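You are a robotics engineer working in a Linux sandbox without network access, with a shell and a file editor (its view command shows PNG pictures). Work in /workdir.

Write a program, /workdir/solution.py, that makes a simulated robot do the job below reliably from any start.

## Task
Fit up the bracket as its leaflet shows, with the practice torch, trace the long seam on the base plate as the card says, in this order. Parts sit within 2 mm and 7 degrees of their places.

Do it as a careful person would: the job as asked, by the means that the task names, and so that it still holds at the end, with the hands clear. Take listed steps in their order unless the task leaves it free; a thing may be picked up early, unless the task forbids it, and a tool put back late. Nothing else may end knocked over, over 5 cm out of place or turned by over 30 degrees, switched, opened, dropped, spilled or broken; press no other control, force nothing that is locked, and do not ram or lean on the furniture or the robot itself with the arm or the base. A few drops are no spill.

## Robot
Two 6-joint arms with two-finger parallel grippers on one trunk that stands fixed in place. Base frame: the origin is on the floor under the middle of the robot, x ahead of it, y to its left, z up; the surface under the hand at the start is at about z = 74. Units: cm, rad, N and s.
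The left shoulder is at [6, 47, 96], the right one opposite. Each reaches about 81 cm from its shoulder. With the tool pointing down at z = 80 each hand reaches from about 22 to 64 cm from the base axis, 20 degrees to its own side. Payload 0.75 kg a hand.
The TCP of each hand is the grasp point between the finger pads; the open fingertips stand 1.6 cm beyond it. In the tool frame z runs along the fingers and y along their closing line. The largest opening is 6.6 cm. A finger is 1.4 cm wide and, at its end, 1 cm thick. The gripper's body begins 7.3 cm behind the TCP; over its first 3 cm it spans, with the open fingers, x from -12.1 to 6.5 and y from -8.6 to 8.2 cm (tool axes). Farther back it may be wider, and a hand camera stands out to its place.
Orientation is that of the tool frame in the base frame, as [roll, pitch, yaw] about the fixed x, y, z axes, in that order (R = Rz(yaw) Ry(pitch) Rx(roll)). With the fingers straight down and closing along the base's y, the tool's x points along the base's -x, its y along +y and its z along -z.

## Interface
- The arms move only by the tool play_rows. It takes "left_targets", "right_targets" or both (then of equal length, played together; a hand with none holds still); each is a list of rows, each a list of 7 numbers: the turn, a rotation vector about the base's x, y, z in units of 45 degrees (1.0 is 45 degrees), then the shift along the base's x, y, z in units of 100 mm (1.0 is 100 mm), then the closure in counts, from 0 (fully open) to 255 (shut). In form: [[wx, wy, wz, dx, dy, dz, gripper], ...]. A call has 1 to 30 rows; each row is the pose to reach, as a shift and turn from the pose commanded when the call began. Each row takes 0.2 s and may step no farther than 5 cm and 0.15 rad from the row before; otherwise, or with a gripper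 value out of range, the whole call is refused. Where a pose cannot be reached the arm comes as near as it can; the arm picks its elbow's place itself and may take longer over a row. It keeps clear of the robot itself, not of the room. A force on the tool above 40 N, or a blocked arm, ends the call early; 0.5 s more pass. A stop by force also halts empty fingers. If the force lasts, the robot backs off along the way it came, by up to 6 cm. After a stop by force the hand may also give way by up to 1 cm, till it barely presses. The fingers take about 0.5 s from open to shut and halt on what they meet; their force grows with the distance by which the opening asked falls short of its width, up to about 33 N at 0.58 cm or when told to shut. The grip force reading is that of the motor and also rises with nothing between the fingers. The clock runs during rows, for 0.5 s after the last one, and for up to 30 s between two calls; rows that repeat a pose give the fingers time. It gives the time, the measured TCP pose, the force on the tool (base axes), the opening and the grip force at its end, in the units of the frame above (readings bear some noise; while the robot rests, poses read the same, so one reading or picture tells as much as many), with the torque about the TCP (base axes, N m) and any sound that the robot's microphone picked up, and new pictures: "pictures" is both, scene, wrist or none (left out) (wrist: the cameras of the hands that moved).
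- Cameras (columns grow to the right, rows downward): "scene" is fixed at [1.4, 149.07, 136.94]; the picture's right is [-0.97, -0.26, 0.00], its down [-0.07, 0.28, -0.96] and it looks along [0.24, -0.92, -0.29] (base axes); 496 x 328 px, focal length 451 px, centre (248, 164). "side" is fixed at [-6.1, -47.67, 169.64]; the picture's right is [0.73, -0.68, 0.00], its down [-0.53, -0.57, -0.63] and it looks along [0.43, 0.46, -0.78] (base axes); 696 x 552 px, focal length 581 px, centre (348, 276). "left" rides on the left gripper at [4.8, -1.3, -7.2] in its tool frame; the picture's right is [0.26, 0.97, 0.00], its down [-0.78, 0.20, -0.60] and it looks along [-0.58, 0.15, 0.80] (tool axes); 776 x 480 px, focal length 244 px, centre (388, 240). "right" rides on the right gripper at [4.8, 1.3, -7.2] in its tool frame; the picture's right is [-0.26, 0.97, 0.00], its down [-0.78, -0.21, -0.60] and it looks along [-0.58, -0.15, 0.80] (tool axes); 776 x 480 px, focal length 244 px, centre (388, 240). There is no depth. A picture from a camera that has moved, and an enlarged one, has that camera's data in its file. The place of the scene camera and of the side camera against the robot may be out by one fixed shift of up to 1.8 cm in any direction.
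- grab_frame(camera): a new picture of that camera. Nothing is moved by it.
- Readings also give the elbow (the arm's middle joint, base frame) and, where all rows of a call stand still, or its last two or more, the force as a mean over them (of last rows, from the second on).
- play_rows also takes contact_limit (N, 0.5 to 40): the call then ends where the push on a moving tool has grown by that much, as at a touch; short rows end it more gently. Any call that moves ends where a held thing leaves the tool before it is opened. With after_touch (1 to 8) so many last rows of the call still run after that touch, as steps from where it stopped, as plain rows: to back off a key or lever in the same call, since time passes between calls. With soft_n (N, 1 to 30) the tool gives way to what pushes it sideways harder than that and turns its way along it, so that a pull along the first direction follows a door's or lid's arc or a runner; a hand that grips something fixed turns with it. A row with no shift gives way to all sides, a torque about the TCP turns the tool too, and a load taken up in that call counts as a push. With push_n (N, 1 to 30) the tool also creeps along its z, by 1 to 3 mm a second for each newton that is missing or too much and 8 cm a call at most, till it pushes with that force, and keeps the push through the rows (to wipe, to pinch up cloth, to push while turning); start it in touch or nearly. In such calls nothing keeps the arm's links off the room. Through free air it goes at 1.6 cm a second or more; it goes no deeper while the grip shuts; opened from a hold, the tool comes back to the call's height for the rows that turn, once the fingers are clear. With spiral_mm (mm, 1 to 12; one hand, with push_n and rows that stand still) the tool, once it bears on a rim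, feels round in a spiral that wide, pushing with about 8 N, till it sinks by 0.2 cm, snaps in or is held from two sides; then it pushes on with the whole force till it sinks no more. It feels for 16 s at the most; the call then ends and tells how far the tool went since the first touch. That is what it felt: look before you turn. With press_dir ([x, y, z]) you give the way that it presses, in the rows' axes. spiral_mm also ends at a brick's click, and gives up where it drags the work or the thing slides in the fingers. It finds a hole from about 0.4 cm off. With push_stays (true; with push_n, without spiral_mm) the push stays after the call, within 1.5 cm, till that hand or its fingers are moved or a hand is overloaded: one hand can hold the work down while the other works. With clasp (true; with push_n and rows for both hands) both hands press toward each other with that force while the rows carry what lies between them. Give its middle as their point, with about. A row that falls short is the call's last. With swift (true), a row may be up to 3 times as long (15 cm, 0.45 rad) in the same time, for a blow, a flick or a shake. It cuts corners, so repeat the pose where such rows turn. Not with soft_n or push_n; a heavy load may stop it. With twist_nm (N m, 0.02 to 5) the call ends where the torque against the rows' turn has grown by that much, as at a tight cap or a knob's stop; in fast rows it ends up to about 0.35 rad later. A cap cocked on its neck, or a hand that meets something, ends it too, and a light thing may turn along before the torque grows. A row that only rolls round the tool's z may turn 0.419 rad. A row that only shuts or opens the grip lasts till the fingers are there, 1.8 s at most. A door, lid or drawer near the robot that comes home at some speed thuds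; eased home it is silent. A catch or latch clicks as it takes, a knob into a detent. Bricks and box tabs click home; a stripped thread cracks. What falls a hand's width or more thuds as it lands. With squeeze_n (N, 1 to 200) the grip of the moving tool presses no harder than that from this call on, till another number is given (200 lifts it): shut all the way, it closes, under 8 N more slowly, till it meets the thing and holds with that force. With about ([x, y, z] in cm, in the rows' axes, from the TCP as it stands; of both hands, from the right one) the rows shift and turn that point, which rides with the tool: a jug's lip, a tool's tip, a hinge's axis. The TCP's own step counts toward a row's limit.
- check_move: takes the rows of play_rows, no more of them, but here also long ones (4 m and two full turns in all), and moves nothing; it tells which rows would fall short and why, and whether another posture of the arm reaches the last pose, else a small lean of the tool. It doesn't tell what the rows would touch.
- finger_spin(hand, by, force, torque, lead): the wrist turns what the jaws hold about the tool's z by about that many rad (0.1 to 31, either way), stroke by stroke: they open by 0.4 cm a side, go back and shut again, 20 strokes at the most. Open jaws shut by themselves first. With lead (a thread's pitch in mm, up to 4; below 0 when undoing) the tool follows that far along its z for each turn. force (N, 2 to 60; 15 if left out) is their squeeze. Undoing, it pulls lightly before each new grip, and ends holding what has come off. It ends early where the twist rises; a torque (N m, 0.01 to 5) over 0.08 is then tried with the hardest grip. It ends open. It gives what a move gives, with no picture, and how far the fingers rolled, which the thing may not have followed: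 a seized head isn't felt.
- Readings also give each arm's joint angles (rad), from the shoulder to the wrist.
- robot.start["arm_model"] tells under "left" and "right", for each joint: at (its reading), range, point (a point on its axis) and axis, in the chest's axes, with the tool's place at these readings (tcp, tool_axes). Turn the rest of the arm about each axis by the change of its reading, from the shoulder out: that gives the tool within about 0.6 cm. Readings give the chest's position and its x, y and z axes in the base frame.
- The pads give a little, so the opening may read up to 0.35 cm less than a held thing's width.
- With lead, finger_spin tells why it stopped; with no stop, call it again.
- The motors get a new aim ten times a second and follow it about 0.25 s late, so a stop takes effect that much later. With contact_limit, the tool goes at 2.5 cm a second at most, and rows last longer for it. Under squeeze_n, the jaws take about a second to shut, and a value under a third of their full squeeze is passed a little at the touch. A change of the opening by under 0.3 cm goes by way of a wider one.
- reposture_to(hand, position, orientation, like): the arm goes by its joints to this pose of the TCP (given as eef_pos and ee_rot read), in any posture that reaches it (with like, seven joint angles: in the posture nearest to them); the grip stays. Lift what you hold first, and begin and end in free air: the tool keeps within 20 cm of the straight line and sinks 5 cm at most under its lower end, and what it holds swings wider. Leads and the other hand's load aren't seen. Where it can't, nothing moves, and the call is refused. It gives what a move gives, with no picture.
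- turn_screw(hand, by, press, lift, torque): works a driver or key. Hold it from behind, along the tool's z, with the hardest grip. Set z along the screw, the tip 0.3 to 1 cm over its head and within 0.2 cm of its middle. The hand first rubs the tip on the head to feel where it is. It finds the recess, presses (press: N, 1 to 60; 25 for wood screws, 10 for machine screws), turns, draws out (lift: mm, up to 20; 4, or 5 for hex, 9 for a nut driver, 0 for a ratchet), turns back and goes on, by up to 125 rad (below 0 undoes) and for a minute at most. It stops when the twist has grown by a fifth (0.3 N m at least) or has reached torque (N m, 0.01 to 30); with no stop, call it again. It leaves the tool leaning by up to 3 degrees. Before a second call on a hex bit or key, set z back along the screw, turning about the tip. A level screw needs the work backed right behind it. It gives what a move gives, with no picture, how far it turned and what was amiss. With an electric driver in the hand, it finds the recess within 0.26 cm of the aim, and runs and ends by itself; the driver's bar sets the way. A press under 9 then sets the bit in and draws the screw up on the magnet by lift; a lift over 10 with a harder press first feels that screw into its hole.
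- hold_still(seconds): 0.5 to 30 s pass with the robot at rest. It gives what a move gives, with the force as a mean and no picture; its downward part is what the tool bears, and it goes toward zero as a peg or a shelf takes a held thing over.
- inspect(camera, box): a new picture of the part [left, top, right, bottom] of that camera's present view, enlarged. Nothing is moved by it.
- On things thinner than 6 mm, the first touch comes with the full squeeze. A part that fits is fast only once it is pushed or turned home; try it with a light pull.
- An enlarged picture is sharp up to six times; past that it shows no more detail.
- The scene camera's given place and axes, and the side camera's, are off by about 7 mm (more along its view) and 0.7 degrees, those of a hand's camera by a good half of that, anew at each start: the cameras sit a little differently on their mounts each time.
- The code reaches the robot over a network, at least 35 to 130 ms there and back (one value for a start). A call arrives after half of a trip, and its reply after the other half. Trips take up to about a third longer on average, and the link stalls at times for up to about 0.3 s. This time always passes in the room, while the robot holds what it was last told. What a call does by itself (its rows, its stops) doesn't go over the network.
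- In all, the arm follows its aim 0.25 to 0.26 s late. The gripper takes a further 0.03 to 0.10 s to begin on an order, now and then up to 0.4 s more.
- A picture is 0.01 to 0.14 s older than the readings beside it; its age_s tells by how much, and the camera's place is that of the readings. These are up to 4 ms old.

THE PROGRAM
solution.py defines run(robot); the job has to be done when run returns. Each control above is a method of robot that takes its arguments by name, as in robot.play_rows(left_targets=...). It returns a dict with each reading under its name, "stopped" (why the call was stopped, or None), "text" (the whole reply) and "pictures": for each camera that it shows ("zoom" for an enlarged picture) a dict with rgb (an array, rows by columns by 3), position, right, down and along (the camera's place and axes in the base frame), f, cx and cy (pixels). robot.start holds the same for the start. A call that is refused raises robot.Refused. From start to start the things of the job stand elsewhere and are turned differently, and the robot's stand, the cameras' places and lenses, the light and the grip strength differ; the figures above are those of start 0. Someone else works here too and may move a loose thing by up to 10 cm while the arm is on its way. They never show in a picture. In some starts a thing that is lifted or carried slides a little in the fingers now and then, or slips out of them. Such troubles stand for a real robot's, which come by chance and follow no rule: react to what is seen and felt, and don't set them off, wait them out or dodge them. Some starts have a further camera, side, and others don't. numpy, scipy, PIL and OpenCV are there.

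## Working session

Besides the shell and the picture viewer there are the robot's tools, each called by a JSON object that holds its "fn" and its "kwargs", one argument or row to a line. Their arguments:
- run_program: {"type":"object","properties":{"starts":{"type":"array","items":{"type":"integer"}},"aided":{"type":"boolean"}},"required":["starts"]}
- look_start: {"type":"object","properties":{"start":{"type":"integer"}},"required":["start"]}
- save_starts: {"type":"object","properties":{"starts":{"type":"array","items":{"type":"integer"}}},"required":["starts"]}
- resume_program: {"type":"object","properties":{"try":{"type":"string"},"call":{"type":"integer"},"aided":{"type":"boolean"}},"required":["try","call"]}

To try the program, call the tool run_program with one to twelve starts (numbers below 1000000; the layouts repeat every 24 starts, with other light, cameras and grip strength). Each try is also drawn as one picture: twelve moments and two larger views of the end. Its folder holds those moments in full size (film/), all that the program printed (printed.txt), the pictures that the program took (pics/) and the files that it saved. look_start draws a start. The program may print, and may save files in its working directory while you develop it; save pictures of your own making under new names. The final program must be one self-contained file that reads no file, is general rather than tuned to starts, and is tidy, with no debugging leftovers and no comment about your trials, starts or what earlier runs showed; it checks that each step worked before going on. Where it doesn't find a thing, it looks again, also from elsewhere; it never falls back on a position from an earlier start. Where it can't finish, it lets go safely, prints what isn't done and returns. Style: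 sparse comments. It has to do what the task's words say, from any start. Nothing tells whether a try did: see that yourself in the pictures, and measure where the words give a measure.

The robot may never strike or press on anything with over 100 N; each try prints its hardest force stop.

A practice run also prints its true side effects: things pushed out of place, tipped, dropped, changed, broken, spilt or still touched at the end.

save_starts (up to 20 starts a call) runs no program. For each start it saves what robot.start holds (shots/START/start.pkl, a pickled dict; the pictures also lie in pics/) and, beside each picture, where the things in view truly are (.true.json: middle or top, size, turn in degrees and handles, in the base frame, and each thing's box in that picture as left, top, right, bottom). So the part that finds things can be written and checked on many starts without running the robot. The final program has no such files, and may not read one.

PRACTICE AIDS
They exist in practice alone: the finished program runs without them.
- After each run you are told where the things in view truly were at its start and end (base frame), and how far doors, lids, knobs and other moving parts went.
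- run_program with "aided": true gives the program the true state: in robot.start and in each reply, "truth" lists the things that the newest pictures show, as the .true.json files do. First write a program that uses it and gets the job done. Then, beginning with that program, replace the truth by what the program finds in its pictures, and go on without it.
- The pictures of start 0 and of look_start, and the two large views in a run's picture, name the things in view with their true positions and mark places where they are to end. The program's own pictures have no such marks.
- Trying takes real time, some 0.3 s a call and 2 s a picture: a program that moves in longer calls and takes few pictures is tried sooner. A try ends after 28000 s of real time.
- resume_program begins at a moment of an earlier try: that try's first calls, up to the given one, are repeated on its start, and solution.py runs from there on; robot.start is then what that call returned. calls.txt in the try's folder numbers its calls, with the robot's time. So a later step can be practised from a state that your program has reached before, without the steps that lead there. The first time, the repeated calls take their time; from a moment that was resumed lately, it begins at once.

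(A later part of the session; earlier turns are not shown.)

```bash
cd /workdir && cat src/a_geom.py src/b_models.py
```

```text
"""Fits up the bracket in its jig, then traces the long seam with the practice torch."""
import functools
import itertools
from collections import namedtuple

import cv2
import numpy as np
from scipy.linalg import block_diag
from scipy.sparse.csgraph import dijkstra
from scipy.spatial import ConvexHull, KDTree
from scipy.spatial.transform import Rotation

HANDS = ('left', 'right')
TABLE = 74.0
EX, EY, EZ = np.eye(3)
norm = np.linalg.norm
rad = np.radians


class Trouble(Exception):
    """A step did not work."""


# ---------------------------------------------------------------- geometry

def unit(v):
    v = np.asarray(v, float)
    return v / np.maximum(norm(v, axis=-1, keepdims=True), 1e-12)


def skew(v):
    return np.cross(np.eye(3), np.asarray(v)[..., None, :])


def rot(v):
    angle, k = norm(v, axis=-1)[..., None, None], skew(unit(v))
    return np.eye(3) + np.sin(angle) * k + (1 - np.cos(angle)) * k @ k


def rotvec(R):
    return Rotation.from_matrix(R).as_rotvec()


def turn_onto(a, b):
    axis = np.cross(a, b) + 1e-9 * np.cross(a, [0.6, 0.7, 0.4])
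    return rot(unit(axis) * np.arctan2(norm(axis), np.dot(a, b)))


def pose(p=(0, 0, 0), R=np.eye(3)):
    T = np.zeros(np.broadcast_shapes(np.shape(p)[:-1], R.shape[:-2]) + (4, 4))
    T[..., :3, :3], T[..., :3, 3], T[..., 3, 3] = R, p, 1
    return T


def spun(axis, angles):
    return pose(R=rot(np.multiply.outer(angles, axis)))


def inv(T):
    R = np.swapaxes(T[..., :3, :3], -1, -2)
    return pose(-(R @ T[..., :3, 3:])[..., 0], R)


def apply(T, points):
    turned = np.asarray(points, float) @ np.swapaxes(T[..., :3, :3], -1, -2)
    return turned + (T[..., None, :3, 3] if np.ndim(points) > 1 else T[..., :3, 3])


def shifted(T, step):
    return pose(T[..., :3, 3] + step, T[..., :3, :3])


def nudge(twist):
    return pose(twist[..., 3:], rot(twist[..., :3]))


def twist_of(T):
    return np.r_[rotvec(T[:3, :3]), T[:3, 3]]


def adjoint(T):
    A = np.zeros((6, 6))
    A[:3, :3] = A[3:, 3:] = T[:3, :3]
    A[3:, :3] = skew(T[:3, 3]) @ T[:3, :3]
    return A


def gap(A, B):
    """Distance and angle between poses."""
    cos = ((A[..., :3, :3] * B[..., :3, :3]).sum((-1, -2)) - 1) / 2
    return norm(A[..., :3, 3] - B[..., :3, 3], axis=-1), np.arccos(np.clip(cos, -1, 1))


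def between(A, B, count):
    """Poses on the straight way from A (left out) to B."""
    share = np.arange(1, count + 1)[:, None] / count
    R = rot(share * rotvec(B[:3, :3] @ A[:3, :3].T)) @ A[:3, :3]
    return pose(A[:3, 3] + share * (B[:3, 3] - A[:3, 3]), R)


def tool_axes(along, closing):
    x = unit(np.cross(closing, along))
    z = np.broadcast_to(unit(along), x.shape)
    return np.stack([x, np.cross(z, x), z], -1)


def grid(*values):
    return np.array(list(itertools.product(*values)), float)


def ring(centre, axis, radius, count=20):
    R = turn_onto(EZ, unit(axis))
    a = np.arange(count) * 2 * np.pi / count
    return np.asarray(centre) + radius * np.stack([np.cos(a), np.sin(a)], 1) @ R[:, :2].T


def rod(a, b, ra, rb=None, count=20):
    axis = np.subtract(b, a)
    return np.vstack([ring(a, axis, ra, count), ring(b, axis, rb or ra, count)])


def oblong(x0, x1, y0, y1, z):
    return np.array([[x0, y0, z], [x1, y0, z], [x1, y1, z], [x0, y1, z]], float)


def slab(outline, thickness=0.5):
    return np.array([[x, side * thickness / 2, z] for x, z in outline for side in (-1, 1)])


class Shape:
    """Convex solids, which hide and collide, and points on the edges that pictures show."""

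    def __init__(self, pitch=0.1):
        self.pitch, self.planes, self.corners = pitch, [], np.zeros((0, 3))
        self.marks, self.faces = np.zeros((0, 15)), []

    def edge(self, a, b, n1, n2, smooth=False, slop=0.02, tint=0):
        count = max(1, int(norm(b - a) / self.pitch))
        at = a + (np.arange(count)[:, None] + 0.5) / count * (b - a)
        rest = np.tile(np.r_[unit(b - a), n1, n2, smooth, slop, tint], (count, 1))
        self.marks = np.vstack([self.marks, np.hstack([at, rest])])
        return self

    def solid(self, points, slop=0.02, tint=0, smooth=False):
        hull = ConvexHull(points)
        planes = np.vstack([hull.equations, np.c_[np.eye(3), -points.max(0)], np.c_[-np.eye(3), points.min(0)]])
        self.planes.append(planes[np.unique(planes.round(5) + 0.0, axis=0, return_index=True)[1]])
        self.corners = np.vstack([self.corners, points[hull.vertices]])
        self.faces.extend(points[hull.simplices])
        normals = hull.equations[:, :3]
        for i, others in enumerate(hull.neighbors if slop else []):
            for k, j in enumerate(others):
                cos = normals[i] @ normals[j]
                if i < j and cos < 0.9999:
                    a, b = points[np.delete(hull.simplices[i], k)]
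                    self.edge(a, b, normals[i], normals[j], smooth or cos > 0.5, slop, tint)
        return self

    def outline(self, points, normal, slop=0.02):
        for a, b in zip(points, np.roll(points, 1, 0)):
            self.edge(a, b, normal, normal, slop=slop)
        return self

    def skin(self, spacing):
        """Points all over the surface, the outermost first."""
        points = [self.corners]
        for face in self.faces:
            count = int(norm(face - np.roll(face, 1, 0), axis=1).max() / spacing * 2) + 1
            points.append(np.array([[i, j, count - i - j] for i in range(count + 1) for j in range(count + 1 - i)]) @ face / count)
        points = np.vstack(points)
        first = len(self.corners)
        points[first:] = points[first:][np.argsort(-norm(points[first:] - points.mean(0), axis=1))]
        tree, keep = KDTree(points), np.ones(len(points), bool)
        for i in range(len(points)):
            if keep[i]:
                keep[tree.query_ball_point(points[i], spacing * 0.8)] = False
                keep[i] = True
        return points[keep]


# ---------------------------------------------------------------- the things, in their own frames (cm)

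RED, BLUE, TEAL, COPPER, YELLOW, CREAM = range(1, 7)
BLOCK_TOP = 2.8
PIN_HOLES = (-9.7, 9.7)
SLOTS = [(-6.11, -5.5, -1.46, 0.25), (-4.66, -2.15, 1.29, 1.9), (1.35, 3.86, 1.29, 1.9), (6.83, 7.44, -1.86, 0.85)]
NOZZLE = unit([0, 1, -1])
TIP = np.array([0, 17.5, -7.4])


def jig_shape():
    s = Shape()
    s.solid(np.vstack([grid((-13.47, 13.47), (-5.46, 5.46), (0, 0.9)), oblong(-13.37, 13.37, -5.38, 5.38, 1)]), 0.06, BLUE)
    s.outline(oblong(-5, 5, -5.2, -3.8, 1), EZ, 0.03)
    for k in (-1, 1):
        s.solid(grid((8.4 * k, 11.8 * k), (-3.7, 3.7), (1, BLOCK_TOP)))
        s.outline(ring([9.7 * k, 0, BLOCK_TOP], EZ, 0.48), EZ)
        profile = [(0, 0), (0.65, 0), (0.65, 0.78), (0.31, 0.78), (0, 0.38)]
        s.solid(np.array([[(11.08 + a) * k, y, BLOCK_TOP + z] for a, z in profile for y in (-1.2, 1.2)]), 0.04)
        for side in (-1, 1):
            s.solid(np.array([[x * k, (2.98 + a) * side, BLOCK_TOP + z] for a, z in profile for x in (9.2, 10.8)]), 0.04)
    return s


def board_shape():
    s = Shape(0.15).solid(grid((-12, 12), (-14.5, 14.5), (0, 1.2)), 0.04, CREAM)
    for k in (-1, 1):
        s.solid(grid((8.0 * k, 9.0 * k), (-13.0, -6.0), (1.2, 2.4)), 0.04)
        s.solid(rod([9.5 * k, 1.5, 1.2], [9.5 * k, 1.5, 3.4], 0.9), 0.04)
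        s.outline(ring([9.5 * k, 1.5, 3.4], EZ, 0.47), EZ, 0.04)
    return s


def base_shape():
    s = Shape().solid(grid((-11, 11), (-2.9, 2.9), (-0.3, 0.3)))
    for k in (-1, 1):
        for slot in SLOTS:
            s.outline(oblong(*slot, 0.3 * k), EZ * k)
        for x in PIN_HOLES:
            s.outline(ring([x, 0, 0.3 * k], EZ, 0.48), EZ * k)
    return s


def plate_shape(outline, tabs):
    s = Shape().solid(slab(outline))
    for a, b in tabs:
        foot = grid((a + 0.12, b - 0.12), (-0.15, 0.15), (-0.6,))
        s.solid(np.vstack([grid((a, b), (-0.25, 0.25), (0, -0.35)), foot]), 0.04)
    return s


def pin_shape():
    s = Shape(0.05).solid(np.vstack([rod([0, 0, 0], [0, 0, 2.25], 0.89), ring([0, 0, 2.4], EZ, 0.8)]), 0.03, RED)
    return s.solid(np.vstack([rod([0, 0, 0], [0, 0, -1.85], 0.4), ring([0, 0, -2], EZ, 0.28)]), 0.03)


def torch_shape():
    s = Shape()
    ball = unit(np.array([v for v in itertools.product((-1, 0, 1), repeat=3) if any(v)]))
    s.solid((grid((-1, 1), (-5.5, 5.5), (-1, 1))[:, None] + 0.5 * ball).reshape(-1, 3), 0.04, TEAL, smooth=True)
    s.solid(rod([0, -6, 0], [0, -8.4, 0], 1.35, 1.1), 0.06)
    s.solid(rod([0, 6, 0], [0, 7.1, 0], 1.0), None)
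    neck = [(7.1, 0), (9.0, 0), (9.9, -0.15), (10.8, -0.7), (12.2, -2.1)]
    for (y0, z0), (y1, z1) in zip(neck, neck[1:]):
        s.solid(rod([0, y0, z0], [0, y1, z1], 0.6), 0.06, smooth=True)
    back = [TIP - NOZZLE * d for d in (7.5, 3.5, 1.5)]
    s.solid(np.vstack([rod(back[0], back[1], 0.9), ring(back[2], NOZZLE, 0.66)]), 0.03, COPPER)
    return s.solid(np.vstack([rod(back[2], TIP - NOZZLE * 0.12, 0.17), ring(TIP, NOZZLE, 0.08)]), 0.02, YELLOW, True)


def finger_shape(side):
    """A finger, with its pad in the plane y = 0."""
    p = np.array([[0.94, -0.01, 1.47], [-0.04, -0.03, 1.43], [-2.165, 0.56, -4.5], [1.67, 0.44, -2.5],
                  [0.305, 0.17, -0.285], [-1.19, 0.575, -4.5], [0.74, 0.395, -2.5], [0.91, 0.14, 1.55],
                  [1.72, 1.9, -2.5], [-0.04, 0.14, 1.5], [-2.6, 0.7, -5.8], [-2.6, 2.6, -5.8], [1.9, 0.6, -3.5],
                  [1.9, 2.3, -3.5]]) * [1, side, 1]
    s = Shape()
    for a, b in ((0, 1), (1, 2), (0, 3), (4, 5), (4, 6)):
        s.edge(p[a], p[b], -EY * side, -EY * side)
    s.edge(p[7], p[8], EX, EX)
    return s, Shape().solid(p, None).solid(KNUCKLE * [1, side, 1], None)


KNUCKLE = np.array([[x, y, z] for x, z in ((1.8, -3.3), (2.65, -4.6), (2.7, -5.5), (2.3, -6.3), (1.6, -7.3), (-2.6, -7.3),
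                                           (-2.6, -5.5)) for y in (0.65, 2.6)])
FINGERS = {side: finger_shape(side) for side in (-1, 1)}
FINGER_BULK = {side: Shape().solid(np.array([[x, y * side, z] for z, xs, ys in (
    (1.6, (-0.7, 0.9), (0, 1.0)), (-1.6, (-1.2, 1.5), (0, 1.6)), (-3.5, (-1.9, 1.9), (0.5, 2.3)),
    (-5.5, (-2.6, 2.7), (0.65, 2.6)), (-7.3, (-2.6, 2.3), (0.65, 2.6))) for x in xs for y in ys]), None) for side in (-1, 1)}
GUSSET = [(-1.85, 0), (1.85, 0), (1.85, 5.15), (0.83, 5.15), (-1.85, 1.4)]
END_PLATE = [(-2.6, 0), (2.6, 0), (2.6, 6.6), (-0.07, 6.6), (-2.6, 3.4)]
WEB = [(-7.2, 0), (7.2, 0), (7.2, 6), (-7.2, 6)]
SHAPES = {
    'jig': jig_shape(), 'board': board_shape(), 'base': base_shape(), 'pin': pin_shape(), 'torch': torch_shape(),
    'web': plate_shape(WEB, [(-4.2, -1.8), (1.8, 4.2)]),
    'gusset': plate_shape(GUSSET, [(-0.8, 0.8)]),
    'end': plate_shape(END_PLATE, [(-1.8, 0.8)]),
}
ACROSS = rot(EZ * np.pi / 2)
ON_BOARD = {'base': pose([0, -9.5, 2.7]), 'web': pose([0, 12, 1.2]),
            'gusset': pose([-3.2, 1.5, 1.2], ACROSS), 'end': pose([3.2, 2.0, 1.2], ACROSS)}
SKINS = {kind: SHAPES[kind].skin(0.9) for kind in ('base', 'pin', 'torch', 'web', 'gusset', 'end')}


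def kind_of(name):
    return name.split()[0]


def shape_of(name):
    return SHAPES[kind_of(name)]
```

```bash
cd /workdir && cat src/c_arm.py src/d_belief.py src/e_vision.py
```

```text
# ---------------------------------------------------------------- the arms

SHOULDER = {'left': np.array([6, 47, 96.0]), 'right': np.array([6, -47, 96.0])}
LINKS = np.array([[0, 0, 0], [5.95, 0, 30], [0, 0, 20], [0, 0, 10], [0, 0, 10.47], [0, 0, 9.51]])
AXES = (2, 1, 1, 2, 1, 2)
LOW = np.array([-2.0, -1.2, 0.42, -2.8, 0.12, -3.0])
HIGH = np.array([2.0, 1.2, 2.9, 2.8, 2.15, 3.0])
MASSES = np.array([0, 0.8, 0.32, 0.41, 0.12, 0.7])
FRICTION = np.array([0.003, 0.003, 0.002, 0.002, 0.003, 0.002])
FRICTION_PER_LOAD = np.array([0, 0.0018, 0.0014, 0, 0, 0])
SAG = np.array([0, 0.0027, 0.0018, 0, 0, 0])
WOBBLE = np.array([0.004, 0.08])
USUAL_POSTURES = np.array([[0.6, 0.7, 1.1, 0, 1.3, 0.6], [0.7, 0.1, 1.7, 0, 1.3, 0.7]])


def other(hand):
    return HANDS[hand == 'left']


def spin(axis, angles):
    R = np.zeros(np.shape(angles) + (3, 3))
    i, j = (axis + 1) % 3, (axis + 2) % 3
    R[..., axis, axis] = 1
    R[..., i, i] = R[..., j, j] = np.cos(angles)
    R[..., j, i] = np.sin(angles)
    R[..., i, j] = -np.sin(angles)
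    return R


def chain(hand, q):
    """For joint angles (..., 6): the tool's pose, and each joint's place and axis."""
    q = np.asarray(q, float)
    R, p = np.eye(3), np.broadcast_to(SHOULDER[hand], q.shape[:-1] + (3,))
    places, axes = [], []
    for j, axis in enumerate(AXES):
        R = R @ spin(axis, q[..., j])
        places.append(p)
        axes.append(R[..., axis])
        p = p + R @ LINKS[j]
    return pose(p, R), np.stack(places, -2), np.stack(axes, -2)


def tool_at(hand, q):
    return chain(hand, q)[0]


def joints_for(hand, T):
    """Joint angles for tool poses (..., 4, 4); NaN where the arm is too short."""
    upper, fore, crook = norm(LINKS[1]), 30.0, np.arctan2(LINKS[1, 0], LINKS[1, 2])
    w = T[..., :3, 3] - T[..., :3, 2] * LINKS[4:, 2].sum() - SHOULDER[hand]
    cos = ((w ** 2).sum(-1) - upper ** 2 - fore ** 2) / (2 * upper * fore)
    bend = np.arccos(np.where(abs(cos) <= 1, cos, np.nan))
    waist = np.arctan2(w[..., 1], w[..., 0])
    lean = np.arctan2(norm(w[..., :2], axis=-1), w[..., 2]) - np.arctan2(fore * np.sin(bend), upper + fore * cos)
    M = np.swapaxes(spin(2, waist) @ spin(1, lean + bend), -1, -2) @ T[..., :3, :3]
    return np.stack([waist, lean - crook, bend + crook, np.arctan2(M[..., 1, 2], M[..., 0, 2]),
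                     np.arccos(np.clip(M[..., 2, 2], -1, 1)), np.arctan2(M[..., 2, 1], -M[..., 2, 0])], -1)


def leeway(q):
    """How far the joints stay from their limits and from the stretched postures; below 0 out of reach."""
    return np.nan_to_num(np.minimum(q - LOW, HIGH - q).min(-1), nan=-1)


def gravity(T, places, axes):
    """The torque (N m) that the arm's weight puts on each joint."""
    centres = np.concatenate([(places[..., 1:, :] + places[..., :-1, :]) / 2, apply(T, [[-1.2, 0, -9.5]])], -2)
    beyond = np.triu(np.ones((6, 6))) * MASSES
    moments = beyond @ centres - beyond.sum(1)[:, None] * places
    return (axes * np.cross(moments, -0.0981 * EZ)).sum(-1)


def tool_error(hand, q, errors):
    """The twist from the tool as read to the true tool, for error parameters (..., 36) of unit spread."""
    T, places, axes = chain(hand, q)
    load = gravity(T, places, axes)
    offset, give, play, lean, stand, mount = np.moveaxis(errors.reshape(errors.shape[:-1] + (6, 6)), -2, 0)
    slip = (0.015 * offset + give * (load - [0, 7, 3.3, 0, 0, 0]) * [0, 0.002, 0.003, 0.02, 0.02, 0.02]
            + play * np.tanh(load / 0.05) * [0, 0, 0, 0.01, 0.01, 0.01])
    turn = ((slip + 0.02 * lean)[..., None] * axes).sum(-2) + 0.025 * stand[..., :3]
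    shift = (slip[..., None] * np.cross(axes, T[..., None, :3, 3] - places)).sum(-2) + 0.6 * stand[..., 3:]
    own = np.stack([turn, shift], -2) @ T[..., :3, :3]
    return own.reshape(own.shape[:-2] + (6,)) + mount * [0.02, 0.02, 0.035, 0.2, 0.2, 0.2]


def joint_lag(hand, q, way):
    """How far the command leads a joint that comes to rest after turning that way."""
    load = gravity(*chain(hand, q))
    return way * (FRICTION + FRICTION_PER_LOAD * abs(load)) - SAG * load


# ---------------------------------------------------------------- what is known, and how well

class Belief:
    """A Kalman filter over a tree of frames. Each frame's error is a twist in its own axes."""

    def __init__(self):
        self.parent, self.local, self.span, self.values = {}, {}, {}, {}
        self.P = np.zeros((0, 0))

    def claim(self, name, size):
        if name not in self.span:
            self.span[name] = slice(len(self.P), len(self.P) + size)
            self.P = np.pad(self.P, (0, size))
        span = self.span[name]
        self.P[span] = self.P[:, span] = 0
        return span

    def put(self, name, parent, T, turn, shift):
        """Start a frame afresh; its spreads are given along the parent's axes."""
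        self.claim(name, 6)
        self.parent[name], self.local[name] = parent, T
        self.loosen(name, turn, shift, T[:3, :3].T)

    def fix(self, name, parent, T):
        self.parent[name], self.local[name] = parent, T

    def unknowns(self, name, size):
        span = self.claim(name, size)
        self.P[span, span], self.values[name] = np.eye(size), np.zeros(size)

    def rewrite(self, name, J):
        """The frame's error becomes J times the present errors."""
        span, rows = self.span[name], J @ self.P
        self.P[span], self.P[:, span] = rows, rows.T
        self.P[span, span] = rows @ J.T

    def attach(self, name, parent):
        T, J = self.relative(name, parent)
        self.rewrite(name, J)
        self.fix(name, parent, T)

    def loosen(self, name, turn, shift, axes=np.eye(3)):
        A = np.kron(np.eye(2), axes) * np.r_[np.broadcast_to(turn, 3), np.broadcast_to(shift, 3)]
        self.P[self.span[name], self.span[name]] += A @ A.T

    def frame(self, name, step=None):
        """The pose of a frame, and the base-frame twist that each error gives it."""
        if name is None:
            return np.eye(4), np.zeros((6, len(self.P)))
        T, J = self.frame(self.parent[name], step)
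        T = T @ self.local[name]
        if name in self.span:
            if step is not None:
                T = T @ nudge(step[self.span[name]])
            J[:, self.span[name]] += adjoint(T)
        return T, J

    def where(self, name, seen_from=None):
        return inv(self.frame(seen_from)[0]) @ self.frame(name)[0]

    def relative(self, name, seen_from, step=None):
        (A, JA), (B, JB) = self.frame(seen_from, step), self.frame(name, step)
        return inv(A) @ B, adjoint(inv(B)) @ (JB - JA)

    def gain(self, H, info):
        PH = self.P @ H.T
        return PH @ np.linalg.solve(np.eye(len(H)) + info @ H @ PH, np.eye(len(H)))

    def accept(self, step, H, info):
        self.P -= self.gain(H, info) @ info @ H @ self.P
        self.P = (self.P + self.P.T) / 2
        for name, span in self.span.items():
            if name in self.values:
                self.values[name] += step[span]
            else:
                self.local[name] = self.local[name] @ nudge(step[span])

    def measure(self, H, miss, spread):
        info = np.diag(np.broadcast_to(spread, len(H)) ** -2.0)
        self.accept(self.gain(H, info) @ info @ miss, H, info)

    def spread(self, name, seen_from, point=(0, 0, 0)):
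        """Covariance of a point of one frame, as seen from another, in the first one's axes."""
        H = (adjoint(pose(-np.asarray(point, float))) @ self.relative(name, seen_from)[1])[3:]
        return H @ self.P @ H.T


# ---------------------------------------------------------------- pictures

def ramp(x, lo, hi):
    return np.clip((x - lo) / (hi - lo), 0, 1)


def tint_of(rgb, tint):
    """How much each pixel looks like that paint, from 0 to 1."""
    r, g, b = np.moveaxis(np.log(rgb + 4.0), -1, 0)
    if tint == RED:
        return ramp(r - g, 0.6, 1.2) * ramp(g - b, 0.6, 0.35) * ramp(r, 3.2, 3.6)
    if tint == BLUE:
        return ramp(b - r, 0.05, 0.45) * ramp(b - g, 0.04, 0.16)
    if tint == TEAL:
        return ramp(g - r, 0.05, 0.45) * ramp(b - g, 0.25, 0.12)
    if tint == COPPER:
        return ramp(r - g, 0.38, 0.6) * ramp(g - b, 0.2, 0.4)
    if tint == YELLOW:
        return ramp(g - b, 0.65, 1.1) * ramp(r - g, 0.5, 0.35)
    return ramp(r - b, 0.55, 0.35) * ramp(r - b, -0.05, 0.05) * ramp(g, 4.3, 4.7)


class Picture:
    def __init__(self, camera, data):
        self.camera, self.rgb, self.f = camera, data['rgb'], data['f']
        self.centre = np.array([data['cx'], data['cy']]) - 0.5
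        self.size = np.array(self.rgb.shape[1::-1])
        axes = np.array([data['right'], data['down'], data['along']], float).T
        self.given = pose(data['position'], Rotation.from_matrix(axes).as_matrix())
        self.blurs = {}

    def blurred(self, scale):
        if scale not in self.blurs:
            self.blurs[scale] = cv2.GaussianBlur(self.rgb.astype('f4'), (0, 0), 0.6 * scale)
        return self.blurs[scale]

    def pixels(self, points):
        return points[..., :2] / np.maximum(points[..., 2:], 1e-3) * self.f + self.centre

    def rays(self, pixels):
        return np.concatenate([(pixels - self.centre) / self.f, np.ones(np.shape(pixels)[:-1] + (1,))], -1)

    def shows(self, points, border=3):
        uv = self.pixels(points)
        return (points[..., 2] > 2) & ((uv > border) & (uv < self.size - border)).all(-1)


def hidden(points, shape, T, margin):
    """Which points (camera axes) lie behind the shape at T, grown by the margin."""
    back = inv(T)
    eye, ends = back[:3, 3], apply(back, points)
    result = np.zeros(len(points), bool)
    for planes in shape.planes:
        start = planes[:, :3] @ eye + planes[:, 3] - margin
        slope = (ends - eye) @ planes[:, :3].T
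        t = -start / np.where(abs(slope) < 1e-9, 1e-9, slope)
        enter = np.where(slope < 0, t, 0).max(1)
        result |= np.maximum(enter, 0) < np.where(slope >= 0, t, 1).min(1).clip(max=1)
    return result


def edges_in_view(picture, shape, T, blockers, most=350):
    marks = shape.marks
    view = unit(inv(T)[:3, 3] - marks[:, :3])
    a, b = (marks[:, 6:9] * view).sum(1), (marks[:, 9:12] * view).sum(1)
    rim = (a > 0) != (b > 0)
    keep = np.where(marks[:, 12] > 0, rim, np.maximum(a, b) > 0.1) & picture.shows(apply(T, marks[:, :3]))
    marks = np.c_[marks, rim][keep]
    length = norm(picture.pixels(apply(T, marks[:, :3] + marks[:, 3:6] * shape.pitch))
                  - picture.pixels(apply(T, marks[:, :3])), axis=1)
    spacing = max(3, length.sum() / most)
    marks = marks[np.diff(np.cumsum(np.r_[spacing / 2, length]) // spacing) > 0]
    for blocker in [(shape, T, -0.015)] + blockers:
        marks = marks[~hidden(apply(T, marks[:, :3]), *blocker)]
    return marks


def project_edges(picture, marks, T):
    """Pixels of edge points, the edges' outward normals, their depths, and how a twist moves them along those."""
    points = apply(T, marks[:, :3])
    uv = picture.pixels(points)
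    along = unit(picture.pixels(points + 0.01 * marks[:, 3:6] @ T[:3, :3].T) - uv)
    across = along[:, ::-1] * [1, -1]
    pull = np.c_[across, -(across * points[:, :2]).sum(1) / points[:, 2]] * picture.f / points[:, 2:] @ T[:3, :3]
    side = np.where((pull * (marks[:, 6:9] + marks[:, 9:12])).sum(1) < 0, -1, 1)[:, None]
    return uv, across * side, points[:, 2], np.hstack([np.cross(marks[:, :3], pull), pull]) * side


def edge_peaks(picture, marks, uv, across, scale, reach):
    """How edge-like the picture is at steps across each edge, and the peaks' exact offsets."""
    steps = np.arange(-reach - 2, reach + 3)
    along = across[:, ::-1] * [1, -1]
    profile = 0
    for k in (-2, -1, 0, 1, 2):
        at = (uv + along * k * (0.4 + 0.6 * scale))[:, None] + steps[:, None] * scale * across[:, None]
        profile = profile + cv2.remap(picture.blurred(scale), at.astype('f4'), None, cv2.INTER_LINEAR,
                                      borderMode=cv2.BORDER_REPLICATE) / 5
    rise = profile[:, 2:] - profile[:, :-2]
    height = norm(rise, axis=-1)
    contrast = norm(rise / (profile[:, 1:-1] + 30), axis=-1)
    strength = contrast ** 2 / (contrast ** 2 + 0.09 ** 2)
    for tint in np.unique(marks[:, 14]):
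        rows = (marks[:, 14] == tint) & (marks[:, 15] > 0)
        if tint and rows.any():
            paint = cv2.blur(tint_of(profile[rows], tint), (3, 1))
            paint = np.pad(paint, ((0, 0), (2, 2)), 'edge')
            drop = ramp(paint[:, :-6] - paint[:, 6:], 0, 0.6)
            strength[rows] *= 0.35 + 0.65 * drop if tint in (RED, TEAL, BLUE) else 0.7 + 0.3 * drop
    before, mid, after = height[:, :-2], height[:, 1:-1], height[:, 2:]
    peak = (mid >= before) & (mid > after)
    exact = (before - after) / np.minimum(2 * (before + after - 2 * mid), -1e-6)
    return strength[:, 1:-1] * peak, (steps[2:-2] + exact * peak) * scale


def spread_of(peaks, width):
    radius = int(2.5 * width) + 1
    padded = np.pad(peaks, ((0, 0), (radius, radius)))
    return np.max([padded[:, radius + k:padded.shape[1] - radius + k] * np.exp(-0.5 * (k / width) ** 2)
                   for k in range(-radius, radius + 1)], 0)


def best_twist(peaks, slopes, mean, cov, rng, count=1200):
    """Annealed search, within the prior, for the twists that lay most edge points on edges."""
    values, vectors = np.linalg.eigh(cov)
    root = vectors * np.sqrt(values.clip(1e-14))
    values, vectors = np.linalg.eigh((slopes @ root).T @ (slopes @ root) / len(slopes))
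    values, root = values[-12:].clip(1e-9), root @ vectors[:, -12:]
    gains, offset = (slopes @ root).astype('f4'), (slopes @ mean).astype('f4')
    reach, rows = peaks.shape[1] // 2, np.arange(len(peaks))
    crowd = rng.normal(size=(count * 3, len(values))) * 1.2
    for width in (4, 4, 3, 3, 2.2, 1.6, 1.2, 0.9):
        table = np.pad(spread_of(peaks, width), ((0, 0), (1, 1)), constant_values=0.1)
        table -= 0.6 * cv2.blur(table, (int(width) * 8 + 9, 1))
        at = np.rint(crowd.astype('f4') @ gains.T + offset).astype(int).clip(-reach - 1, reach + 1) + reach + 1
        score = table[rows, at].mean(1) - 0.004 * (crowd ** 2).sum(1)
        elite = crowd[np.argsort(-score)[:40]]
        jitter = rng.normal(size=(count, len(values))) * np.minimum(0.4, 0.35 * width / np.sqrt(values))
        crowd = np.vstack([elite, elite[rng.integers(40, size=count)] + jitter])
    return mean + root @ elite[0]


def fit(belief, picture, shapes, blockers, rng):
    """Lay the shapes' edges on the picture. Gives the share of each that lies on edges, and the filter's update."""
    eye = picture.camera + ' camera'
    step = np.zeros(len(belief.P))
    window, update, shares = None, None, {}
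    for _ in range(7):
        views = {name: belief.relative(name, eye, step) for name in shapes}
        screens = blockers(step)
        seen = {name: edges_in_view(picture, shapes[name], T, [b for n, b in screens if n != name])
                for name, (T, _) in views.items()}
        seen = {name: marks for name, marks in seen.items() if len(marks) >= 10}
        if not seen:
            return {}, None
        parts = [project_edges(picture, marks, views[name][0]) for name, marks in seen.items()]
        marks, H = np.vstack(list(seen.values())), np.vstack([views[name][1] for name in seen])
        uv, across, depth = (np.concatenate([part[k] for part in parts]) for k in range(3))
        slopes = block_diag(*[part[3] for part in parts])
        counts = [len(m) for m in seen.values()]
        cov = H @ belief.P @ H.T
        if window is None:
            window = 3 * np.percentile(np.sqrt(((slopes @ cov) * slopes).sum(1)), 85) + 3
        scale = int(np.clip(np.ceil(window / 30), 1, 8))
        peaks, offsets = edge_peaks(picture, marks, uv, across, scale, int(min(window / scale, 45)) + 3)
        twist = np.zeros(len(H))
        if window > 5:
            mean = -H @ step
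            if update is not None:
                near = slopes.T @ slopes / len(marks) * len(seen) / (window / 3) ** 2
                mean, cov = twist, np.linalg.solve(np.eye(len(H)) + cov @ near, cov)
            some = slice(None, None, len(marks) // 400 + 1)
            twist = best_twist(peaks[some], slopes[some] / scale, mean, (cov + cov.T) / 2, rng)
        noise = np.hypot(0.4 * scale, marks[:, 13] * picture.f / depth)
        independent = np.repeat([min(0.3, 20 / count) for count in counts], counts)
        rows = np.arange(len(marks))
        for slack in (2.5, 2, 1.5, 1.5):
            width = slack * np.maximum(noise, 0.7 * scale)
            votes = peaks * np.exp(-0.5 * ((offsets - (slopes @ twist)[:, None]) / width[:, None]) ** 2)
            best = votes.argmax(1)
            weight = votes[rows, best] * independent / noise ** 2
            info = slopes.T @ (slopes * weight[:, None])
            total = belief.gain(H, info) @ (slopes.T @ (weight * offsets[rows, best]) + info @ H @ step)
            twist = H @ (total - step)
        step, update = total, (total, H, info)
        shares = {name: (v.mean(), len(v)) for name, v in zip(seen, np.split(votes.max(1), np.cumsum(counts)))}
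        moved = abs(slopes @ twist).mean()
        if window <= 5 and moved < 0.3:
            break
        window = max(4 * scale, 0.25 * moved)
    return shares, update
```

```bash
cd /workdir && cat src/f_body.py src/g_rig.py
```

```text
# ---------------------------------------------------------------- the robot's bulk

def palm_shape(side):
    s = Shape().solid(np.vstack([grid((-3.9, 3.5), (-2.5, 2.5), (-10.5, -7.3)),
                                 grid((-2.4, 2.4), (-8.3, 8.3), (-10.5, -7.3))]), None)
    s.solid(rod([0, 0, -10.5], [0, 0, -22.5], 3.7, count=8), None)
    s.solid(slab([(-12.1, -12.3), (-10.8, -9.8), (-6.3, -11.4), (-3.8, -11.5), (-3.8, -14), (-7.5, -14.4)], 4.6), None)
    return s.solid(grid((3.5, 6.6), (0.2 * side, 2.6 * side), (-10.2, -7.6)), None)


PALM = {'left': palm_shape(-1), 'right': palm_shape(1)}
PALM_SKIN = {hand: np.array([p for p in PALM[hand].skin(1.7) if p[2] > -13] + [p for p in PALM[hand].skin(3.5) if p[2] <= -13])
             for hand in HANDS}
FINGER_SKIN = np.array([p for p in FINGER_BULK[1].skin(0.7) if p[2] > -1] + [p for p in FINGER_BULK[1].skin(1.3) if p[2] <= -1])
LIMB = Shape().solid(rod([0, 0, -2], [0, 0, 31], 4.6, count=8), None)
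FOREARM_SKIN = np.vstack([ring([0, 0, z], EZ, 4.6, 6) for z in range(6, 31, 4)])
STAND = Shape().solid(grid((-24, 18.5), (-61, 61), (70, 83.5)), None)
for _hand in HANDS:
    STAND.solid(rod(SHOULDER[_hand] - 13 * EZ, SHOULDER[_hand] + 4 * EZ, 10, 7, 8), None)
MOST_OPEN = 6.6


def hand_skin(hand, opening):
    finger = FINGER_SKIN + EY * opening / 2
    return np.vstack([finger, finger * [1, -1, 1], PALM_SKIN[hand]])


def hand_bulk(hand, T, opening):
    return [(PALM[hand], T)] + [(FINGER_BULK[k], T @ pose(EY * k * opening / 2)) for k in (-1, 1)]


def limbs(hand, q):
    """Poses of the upper arm and the forearm."""
    _, places, axes = chain(hand, q)
    return [pose(places[..., a, :], tool_axes(places[..., b, :] - places[..., a, :], axes[..., 1, :]))
            for a, b in ((1, 2), (2, 4))]


def distances(points, obstacles, most, floor=TABLE):
    """How far points (..., 3) are from the floor and the obstacles, up to a bound; below 0 inside."""
    flat = points.reshape(-1, 3).astype('f4')
    result = np.minimum(flat[:, 2] - floor, most)
    for shape, T in obstacles:
        corners = apply(T, shape.corners)
        low, high = corners.min(0) - most, corners.max(0) + most
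        near = np.flatnonzero(flat[:, 2] < high[2])
        near = near[((flat[near] > low) & (flat[near] < high)).all(1)]
        if len(near):
            local = apply(inv(T), flat[near]).T
            result[near] = np.min([result[near]] + [(p[:, :3] @ local + p[:, 3:]).max(0) for p in shape.planes], 0)
    return result.reshape(points.shape[:-1])


# ---------------------------------------------------------------- moving the arms

class Arm:
    """One arm's readings, and the lead that its commands need over its sticking joints."""

    def __init__(self, hand, reply):
        self.hand, self.closure, self.bias = hand, 0, np.zeros(6)
        self.read(reply)
        self.aim = self.q

    def read(self, reply):
        self.pose = pose(reply[self.hand + '_eef_pos'], Rotation.from_euler('xyz', reply[self.hand + '_ee_rot']).as_matrix())
        self.q = joints_for(self.hand, self.pose)
        if np.isnan(self.q).any():
            self.q = np.delete(reply[self.hand + '_joint angles'], 2) * ([-1, 1, 1, -1, 1, -1] if self.hand == 'left' else 1)
        self.width = reply[self.hand + '_width']
        self.force = np.array(reply[self.hand + '_contact_force'])

    def aims_for(self, path, rest):
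        """Joint commands, a row each, for a path. At rest they lie amid the friction, where the joints do not creep."""
        path = np.vstack([[self.q] * 3, path] + [path[-1]] * 3 * rest)
        recent = (path[3:] - path[:-3]) / 3 + path[3:] - path[2:-1]
        aims = [self.aim]
        for aim in path[3:] + joint_lag(self.hand, path[3:], np.tanh(recent / 0.0005)) + self.bias:
            shift, turn = gap(*tool_at(self.hand, [aim, aims[-1]]))
            aims.extend(np.linspace(aims[-1], aim, int(max(shift / 4.5, turn / 0.12)) + 2)[1:])
        return np.array(aims[1:])

    def stopped_on(self, aims, why):
        """Work out where a stop left the command."""
        self.bias, line = np.zeros(6), np.vstack([self.aim, aims])
        line = np.linspace(line[:-1], line[1:], 12).reshape(-1, 6)
        nearest = line[gap(tool_at(self.hand, line), self.pose)[0].argmin()]
        self.aim = nearest if "row's line" in why else self.q


class Rig:
    def __init__(self, robot):
        self.robot, self.belief, self.rng = robot, Belief(), np.random.default_rng(0)
        self.arms = {hand: Arm(hand, robot.start) for hand in HANDS}
        self.things = []
        self.where = self.belief.where
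        for hand, arm in self.arms.items():
            self.belief.unknowns(hand + ' errors', 36)
            self.belief.put(hand, None, arm.pose, *WOBBLE)
            self.belief.rewrite(hand, self.error_map(hand, 1, tool_error(hand, arm.q, np.eye(36)).T))
            for q in USUAL_POSTURES * ([-1, 1, 1, -1, 1, -1] if hand == 'left' else 1):
                self.belief.measure(self.error_map(hand, 0, tool_error(hand, q, np.eye(36)).T)[3:], np.zeros(3), 0.8)
        self.take_readings(robot.start)

    def error_map(self, hand, keep, F):
        J = np.zeros((6, len(self.belief.P)))
        J[:, self.belief.span[hand]], J[:, self.belief.span[hand + ' errors']] = keep * np.eye(6), F
        return J

    def take_readings(self, reply):
        for hand, arm in self.arms.items():
            before, wobble = arm.q, self.wobble(hand)
            arm.read(reply)
            keep = self.likeness(before, arm.q) if (before != arm.q).any() else np.ones(6)
            F, F_before = (tool_error(hand, q, np.eye(36)).T for q in (arm.q, before))
            self.belief.fix(hand, None, arm.pose @ nudge(F @ self.belief.values[hand + ' errors'] + keep * wobble))
            self.belief.rewrite(hand, self.error_map(hand, keep, F - keep[:, None] * F_before))
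            self.belief.loosen(hand, *np.sqrt(1 - keep[2:4] ** 2) * WOBBLE)
            for k in (-1, 1):
                self.belief.fix(f'{hand} finger {k}', hand, pose(EY * k * arm.width / 2))

    @staticmethod
    def likeness(a, b):
        return np.exp(-norm(a - b, axis=-1)[..., None] / 0.8) * np.repeat([0.88, 0.99], 3)

    def wobble(self, hand):
        """What is known of the tool's error here, beyond what its parameters tell."""
        arm = self.arms[hand]
        return twist_of(inv(arm.pose) @ self.where(hand)) - tool_error(hand, arm.q, self.belief.values[hand + ' errors'])

    def error_at(self, hand, q):
        wobble = self.likeness(q, self.arms[hand].q) * self.wobble(hand)
        return nudge(tool_error(hand, q, self.belief.values[hand + ' errors']) + wobble)

    def true_pose(self, hand, q):
        return tool_at(hand, q) @ self.error_at(hand, q)

    def joints(self, hand, T, rounds=2):
        """The readings at which the tool truly is at these poses."""
        shape, T = T.shape[:-2], T.reshape(-1, 4, 4)
        q = joints_for(hand, T @ inv(self.error_at(hand, self.arms[hand].q)))
        for _ in range(rounds):
            ok = leeway(q) > -0.3
            q[ok] = joints_for(hand, T[ok] @ inv(self.error_at(hand, q[ok])))
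        return q.reshape(shape + (6,))

    def held(self, hand):
        return next((name for name in self.things if self.belief.parent[name] == hand), None)

    def scenery(self, skip=()):
        return [(STAND, np.eye(4))] + [(shape_of(name), self.where(name)) for name in self.things
                                      if name not in skip and self.belief.parent[name] not in HANDS]

    def arm_bulk(self, hand, skip=()):
        arm, load = self.arms[hand], self.held(hand)
        bulk = hand_bulk(hand, self.where(hand), arm.width) + [(LIMB, T) for T in limbs(hand, arm.q)]
        return bulk + ([(shape_of(load), self.where(load))] if load and load not in skip else [])

    def obstacles(self, hand, skip=()):
        return self.scenery(skip) + self.arm_bulk(other(hand), skip)

    def skin(self, hand):
        load, skin = self.held(hand), hand_skin(hand, self.arms[hand].width)
        return np.vstack([skin, apply(self.where(load, hand), SKINS[kind_of(load)])]) if load else skin

    def room(self, hand, q, skin, obstacles, most=2.5):
        """The least clearance of hand and forearm in each of the postures (N, 6)."""
        if len(q) > 400:
            return np.concatenate([self.room(hand, part, skin, obstacles, most) for part in np.array_split(q, 2)])
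        T, forearm = self.true_pose(hand, q), limbs(hand, q)[1]
        points = np.concatenate([apply(T, skin), apply(forearm, FOREARM_SKIN)], 1)
        own = apply(inv(forearm) @ T, skin[norm(skin[:, :2], axis=1) > 6])
        own = norm(own - np.clip(own[..., 2:], 0, 26) * EZ, axis=-1) - 3
        doubt = np.r_[ramp(-skin[:, 2], 2, 8) * 0.4, np.zeros(len(FOREARM_SKIN))]
        return np.minimum((distances(points, obstacles, most + 0.4) - doubt).min(1), own.min(1, initial=most))

    def play(self, hand, path, rest=True, **options):
        """Follow joint readings, one a row. Gives the last reply."""
        arm = self.arms[hand]
        aims = arm.aims_for(path, rest)
        for part in np.array_split(aims, len(aims) // 25 + 1):
            start, poses = tool_at(hand, arm.aim), tool_at(hand, part)
            rows = np.c_[rotvec(poses[:, :3, :3] @ start[:3, :3].T) / (np.pi / 4), (poses[:, :3, 3] - start[:3, 3]) / 10,
                         np.full(len(poses), arm.closure)]
            reply = self.robot.play_rows(**{hand + '_targets': rows.tolist()}, **options)
            self.take_readings(reply)
            if reply['stopped'] or 'push_n' in options:
                arm.stopped_on(part, reply['stopped'] or '')
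                return reply
            arm.aim = part[-1]
        if rest:
            arm.bias = np.clip(arm.bias + 0.5 * (path[-1] - arm.q), -0.012, 0.012)
        return reply

    def line(self, hand, start, goal, step=1.0):
        shift, turn = gap(start, goal)
        return self.joints(hand, between(start, goal, int(max(shift, turn * 25) / step) + 1))

    def slide(self, hand, goal, step=1.0, **options):
        """Move the tool in a straight line."""
        path = self.line(hand, self.where(hand), goal, step)
        if leeway(path).min() < -0.1:
            raise Trouble(f'the {hand} hand cannot reach there')
        return self.play(hand, path, **options)

    def settle(self, hand, goal, point=(0, 0, 0), tolerance=0.05, upright=0.4, tries=6):
        """Creep till that point of the tool is where the goal puts it, its height counting by `upright`."""
        arm, point, weights = self.arms[hand], np.asarray(point, float), np.array([2, 2, 2, 1, 1, upright])
        for attempt in range(tries + 1):
            T = self.where(hand)
            miss = np.r_[rotvec(goal[:3, :3] @ T[:3, :3].T), apply(goal, point) - apply(T, point)]
            if attempt == tries or (norm((miss * weights)[3:]) < tolerance and norm(miss[:3]) < 0.015 + tolerance / 20):
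                return norm((miss * weights)[3:])
            _, places, axes = chain(hand, arm.q)
            J = np.c_[axes, np.cross(axes, apply(T, point) - places)].T
            for used in ([3, 4, 5], [0, 3, 4, 5], [0, 2, 3, 4, 5], range(6)):
                step = np.zeros(6)
                step[used] = np.linalg.lstsq(J[:, used] * weights[:, None], miss * weights, rcond=1e-3)[0]
                left = (miss - J @ step) * weights
                if norm(left[3:]) < 0.6 * tolerance and norm(left[:3]) < 0.02:
                    break
            self.play(hand, np.linspace(arm.q, arm.q + step, int(norm(miss[3:]) / 0.6 + norm(miss[:3]) / 0.04) + 2)[1:])

    def grip(self, hand, opening, **options):
        self.arms[hand].closure = round(255 * (1 - min(opening / MOST_OPEN, 1)))
        rows = [[0, 0, 0, 0, 0, 0, self.arms[hand].closure]] * 4
        reply = self.robot.play_rows(**{hand + '_targets': rows}, **options)
        self.take_readings(reply)
        return self.arms[hand].width

    def steps(self, hand, a, b):
        shift, turn = gap(*tool_at(hand, [a, b]))
        return np.linspace(a, b, int(max(shift / 2.2, turn / 0.085, abs(a - b).max() / 0.085)) + 2)[1:]

    def route(self, hand, goal):
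        """A path of joint readings to the goal that keeps clear of everything, or None."""
        start, skin, obstacles = self.arms[hand].q, self.skin(hand), self.obstacles(hand)
        ends = self.true_pose(hand, np.array([start, goal]))
        end_room = self.room(hand, np.array([start, goal]), skin, obstacles)

        def clear(path):
            away = norm(self.true_pose(hand, path)[:, None, :3, 3] - ends[:, :3, 3], axis=-1)
            need = np.minimum(2.0, (end_room - 0.25 + 0.15 * away).min(1))
            return self.room(hand, path, skin, obstacles) >= need

        ups = [shifted(T, way * d) for T in ends for way in (EZ, -T[:3, 2], unit(SHOULDER[hand] + 25 * EZ - T[:3, 3]))
               for d in (4, 9, 16)]
        blends = start + (goal - start) * self.rng.uniform(0, 1, (90, 6))
        blends += self.rng.normal(size=blends.shape) * [0.3, 0.3, 0.3, 0.3, 0.3, 0.3] - [0, 0.2, 0, 0, 0, 0]
        nodes = np.vstack([self.joints(hand, np.array(ups)), blends])
        nodes = nodes[leeway(nodes) > 0]
        nodes = np.vstack([start, goal, nodes[clear(nodes)]])
        lengths = norm((nodes[:, None] - nodes) * [2.5, 2.5, 2, 1, 1, 0.5], axis=-1) + 0.15
        checked = set()
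        for _ in range(400):
            before = dijkstra(lengths, indices=1, return_predecessors=True)[1]
            if before[0] < 0:
                break
            order = [0]
            while order[-1] != 1:
                order.append(before[order[-1]])
            for a, b in zip(order, order[1:]):
                if (a, b) not in checked and not clear(self.steps(hand, nodes[a], nodes[b])).all():
                    lengths[a, b] = lengths[b, a] = 0
                    break
                checked.add((a, b))
            else:
                return np.vstack([self.steps(hand, nodes[a], nodes[b]) for a, b in zip(order, order[1:])])
        return None

    def travel(self, hand, goal):
        path = self.route(hand, goal)
        if path is None:
            raise Trouble(f'no free way for the {hand} arm')
        stopped = self.play(hand, path)['stopped']
        if stopped:
            raise Trouble(f'the {hand} arm was stopped: {stopped}')
```

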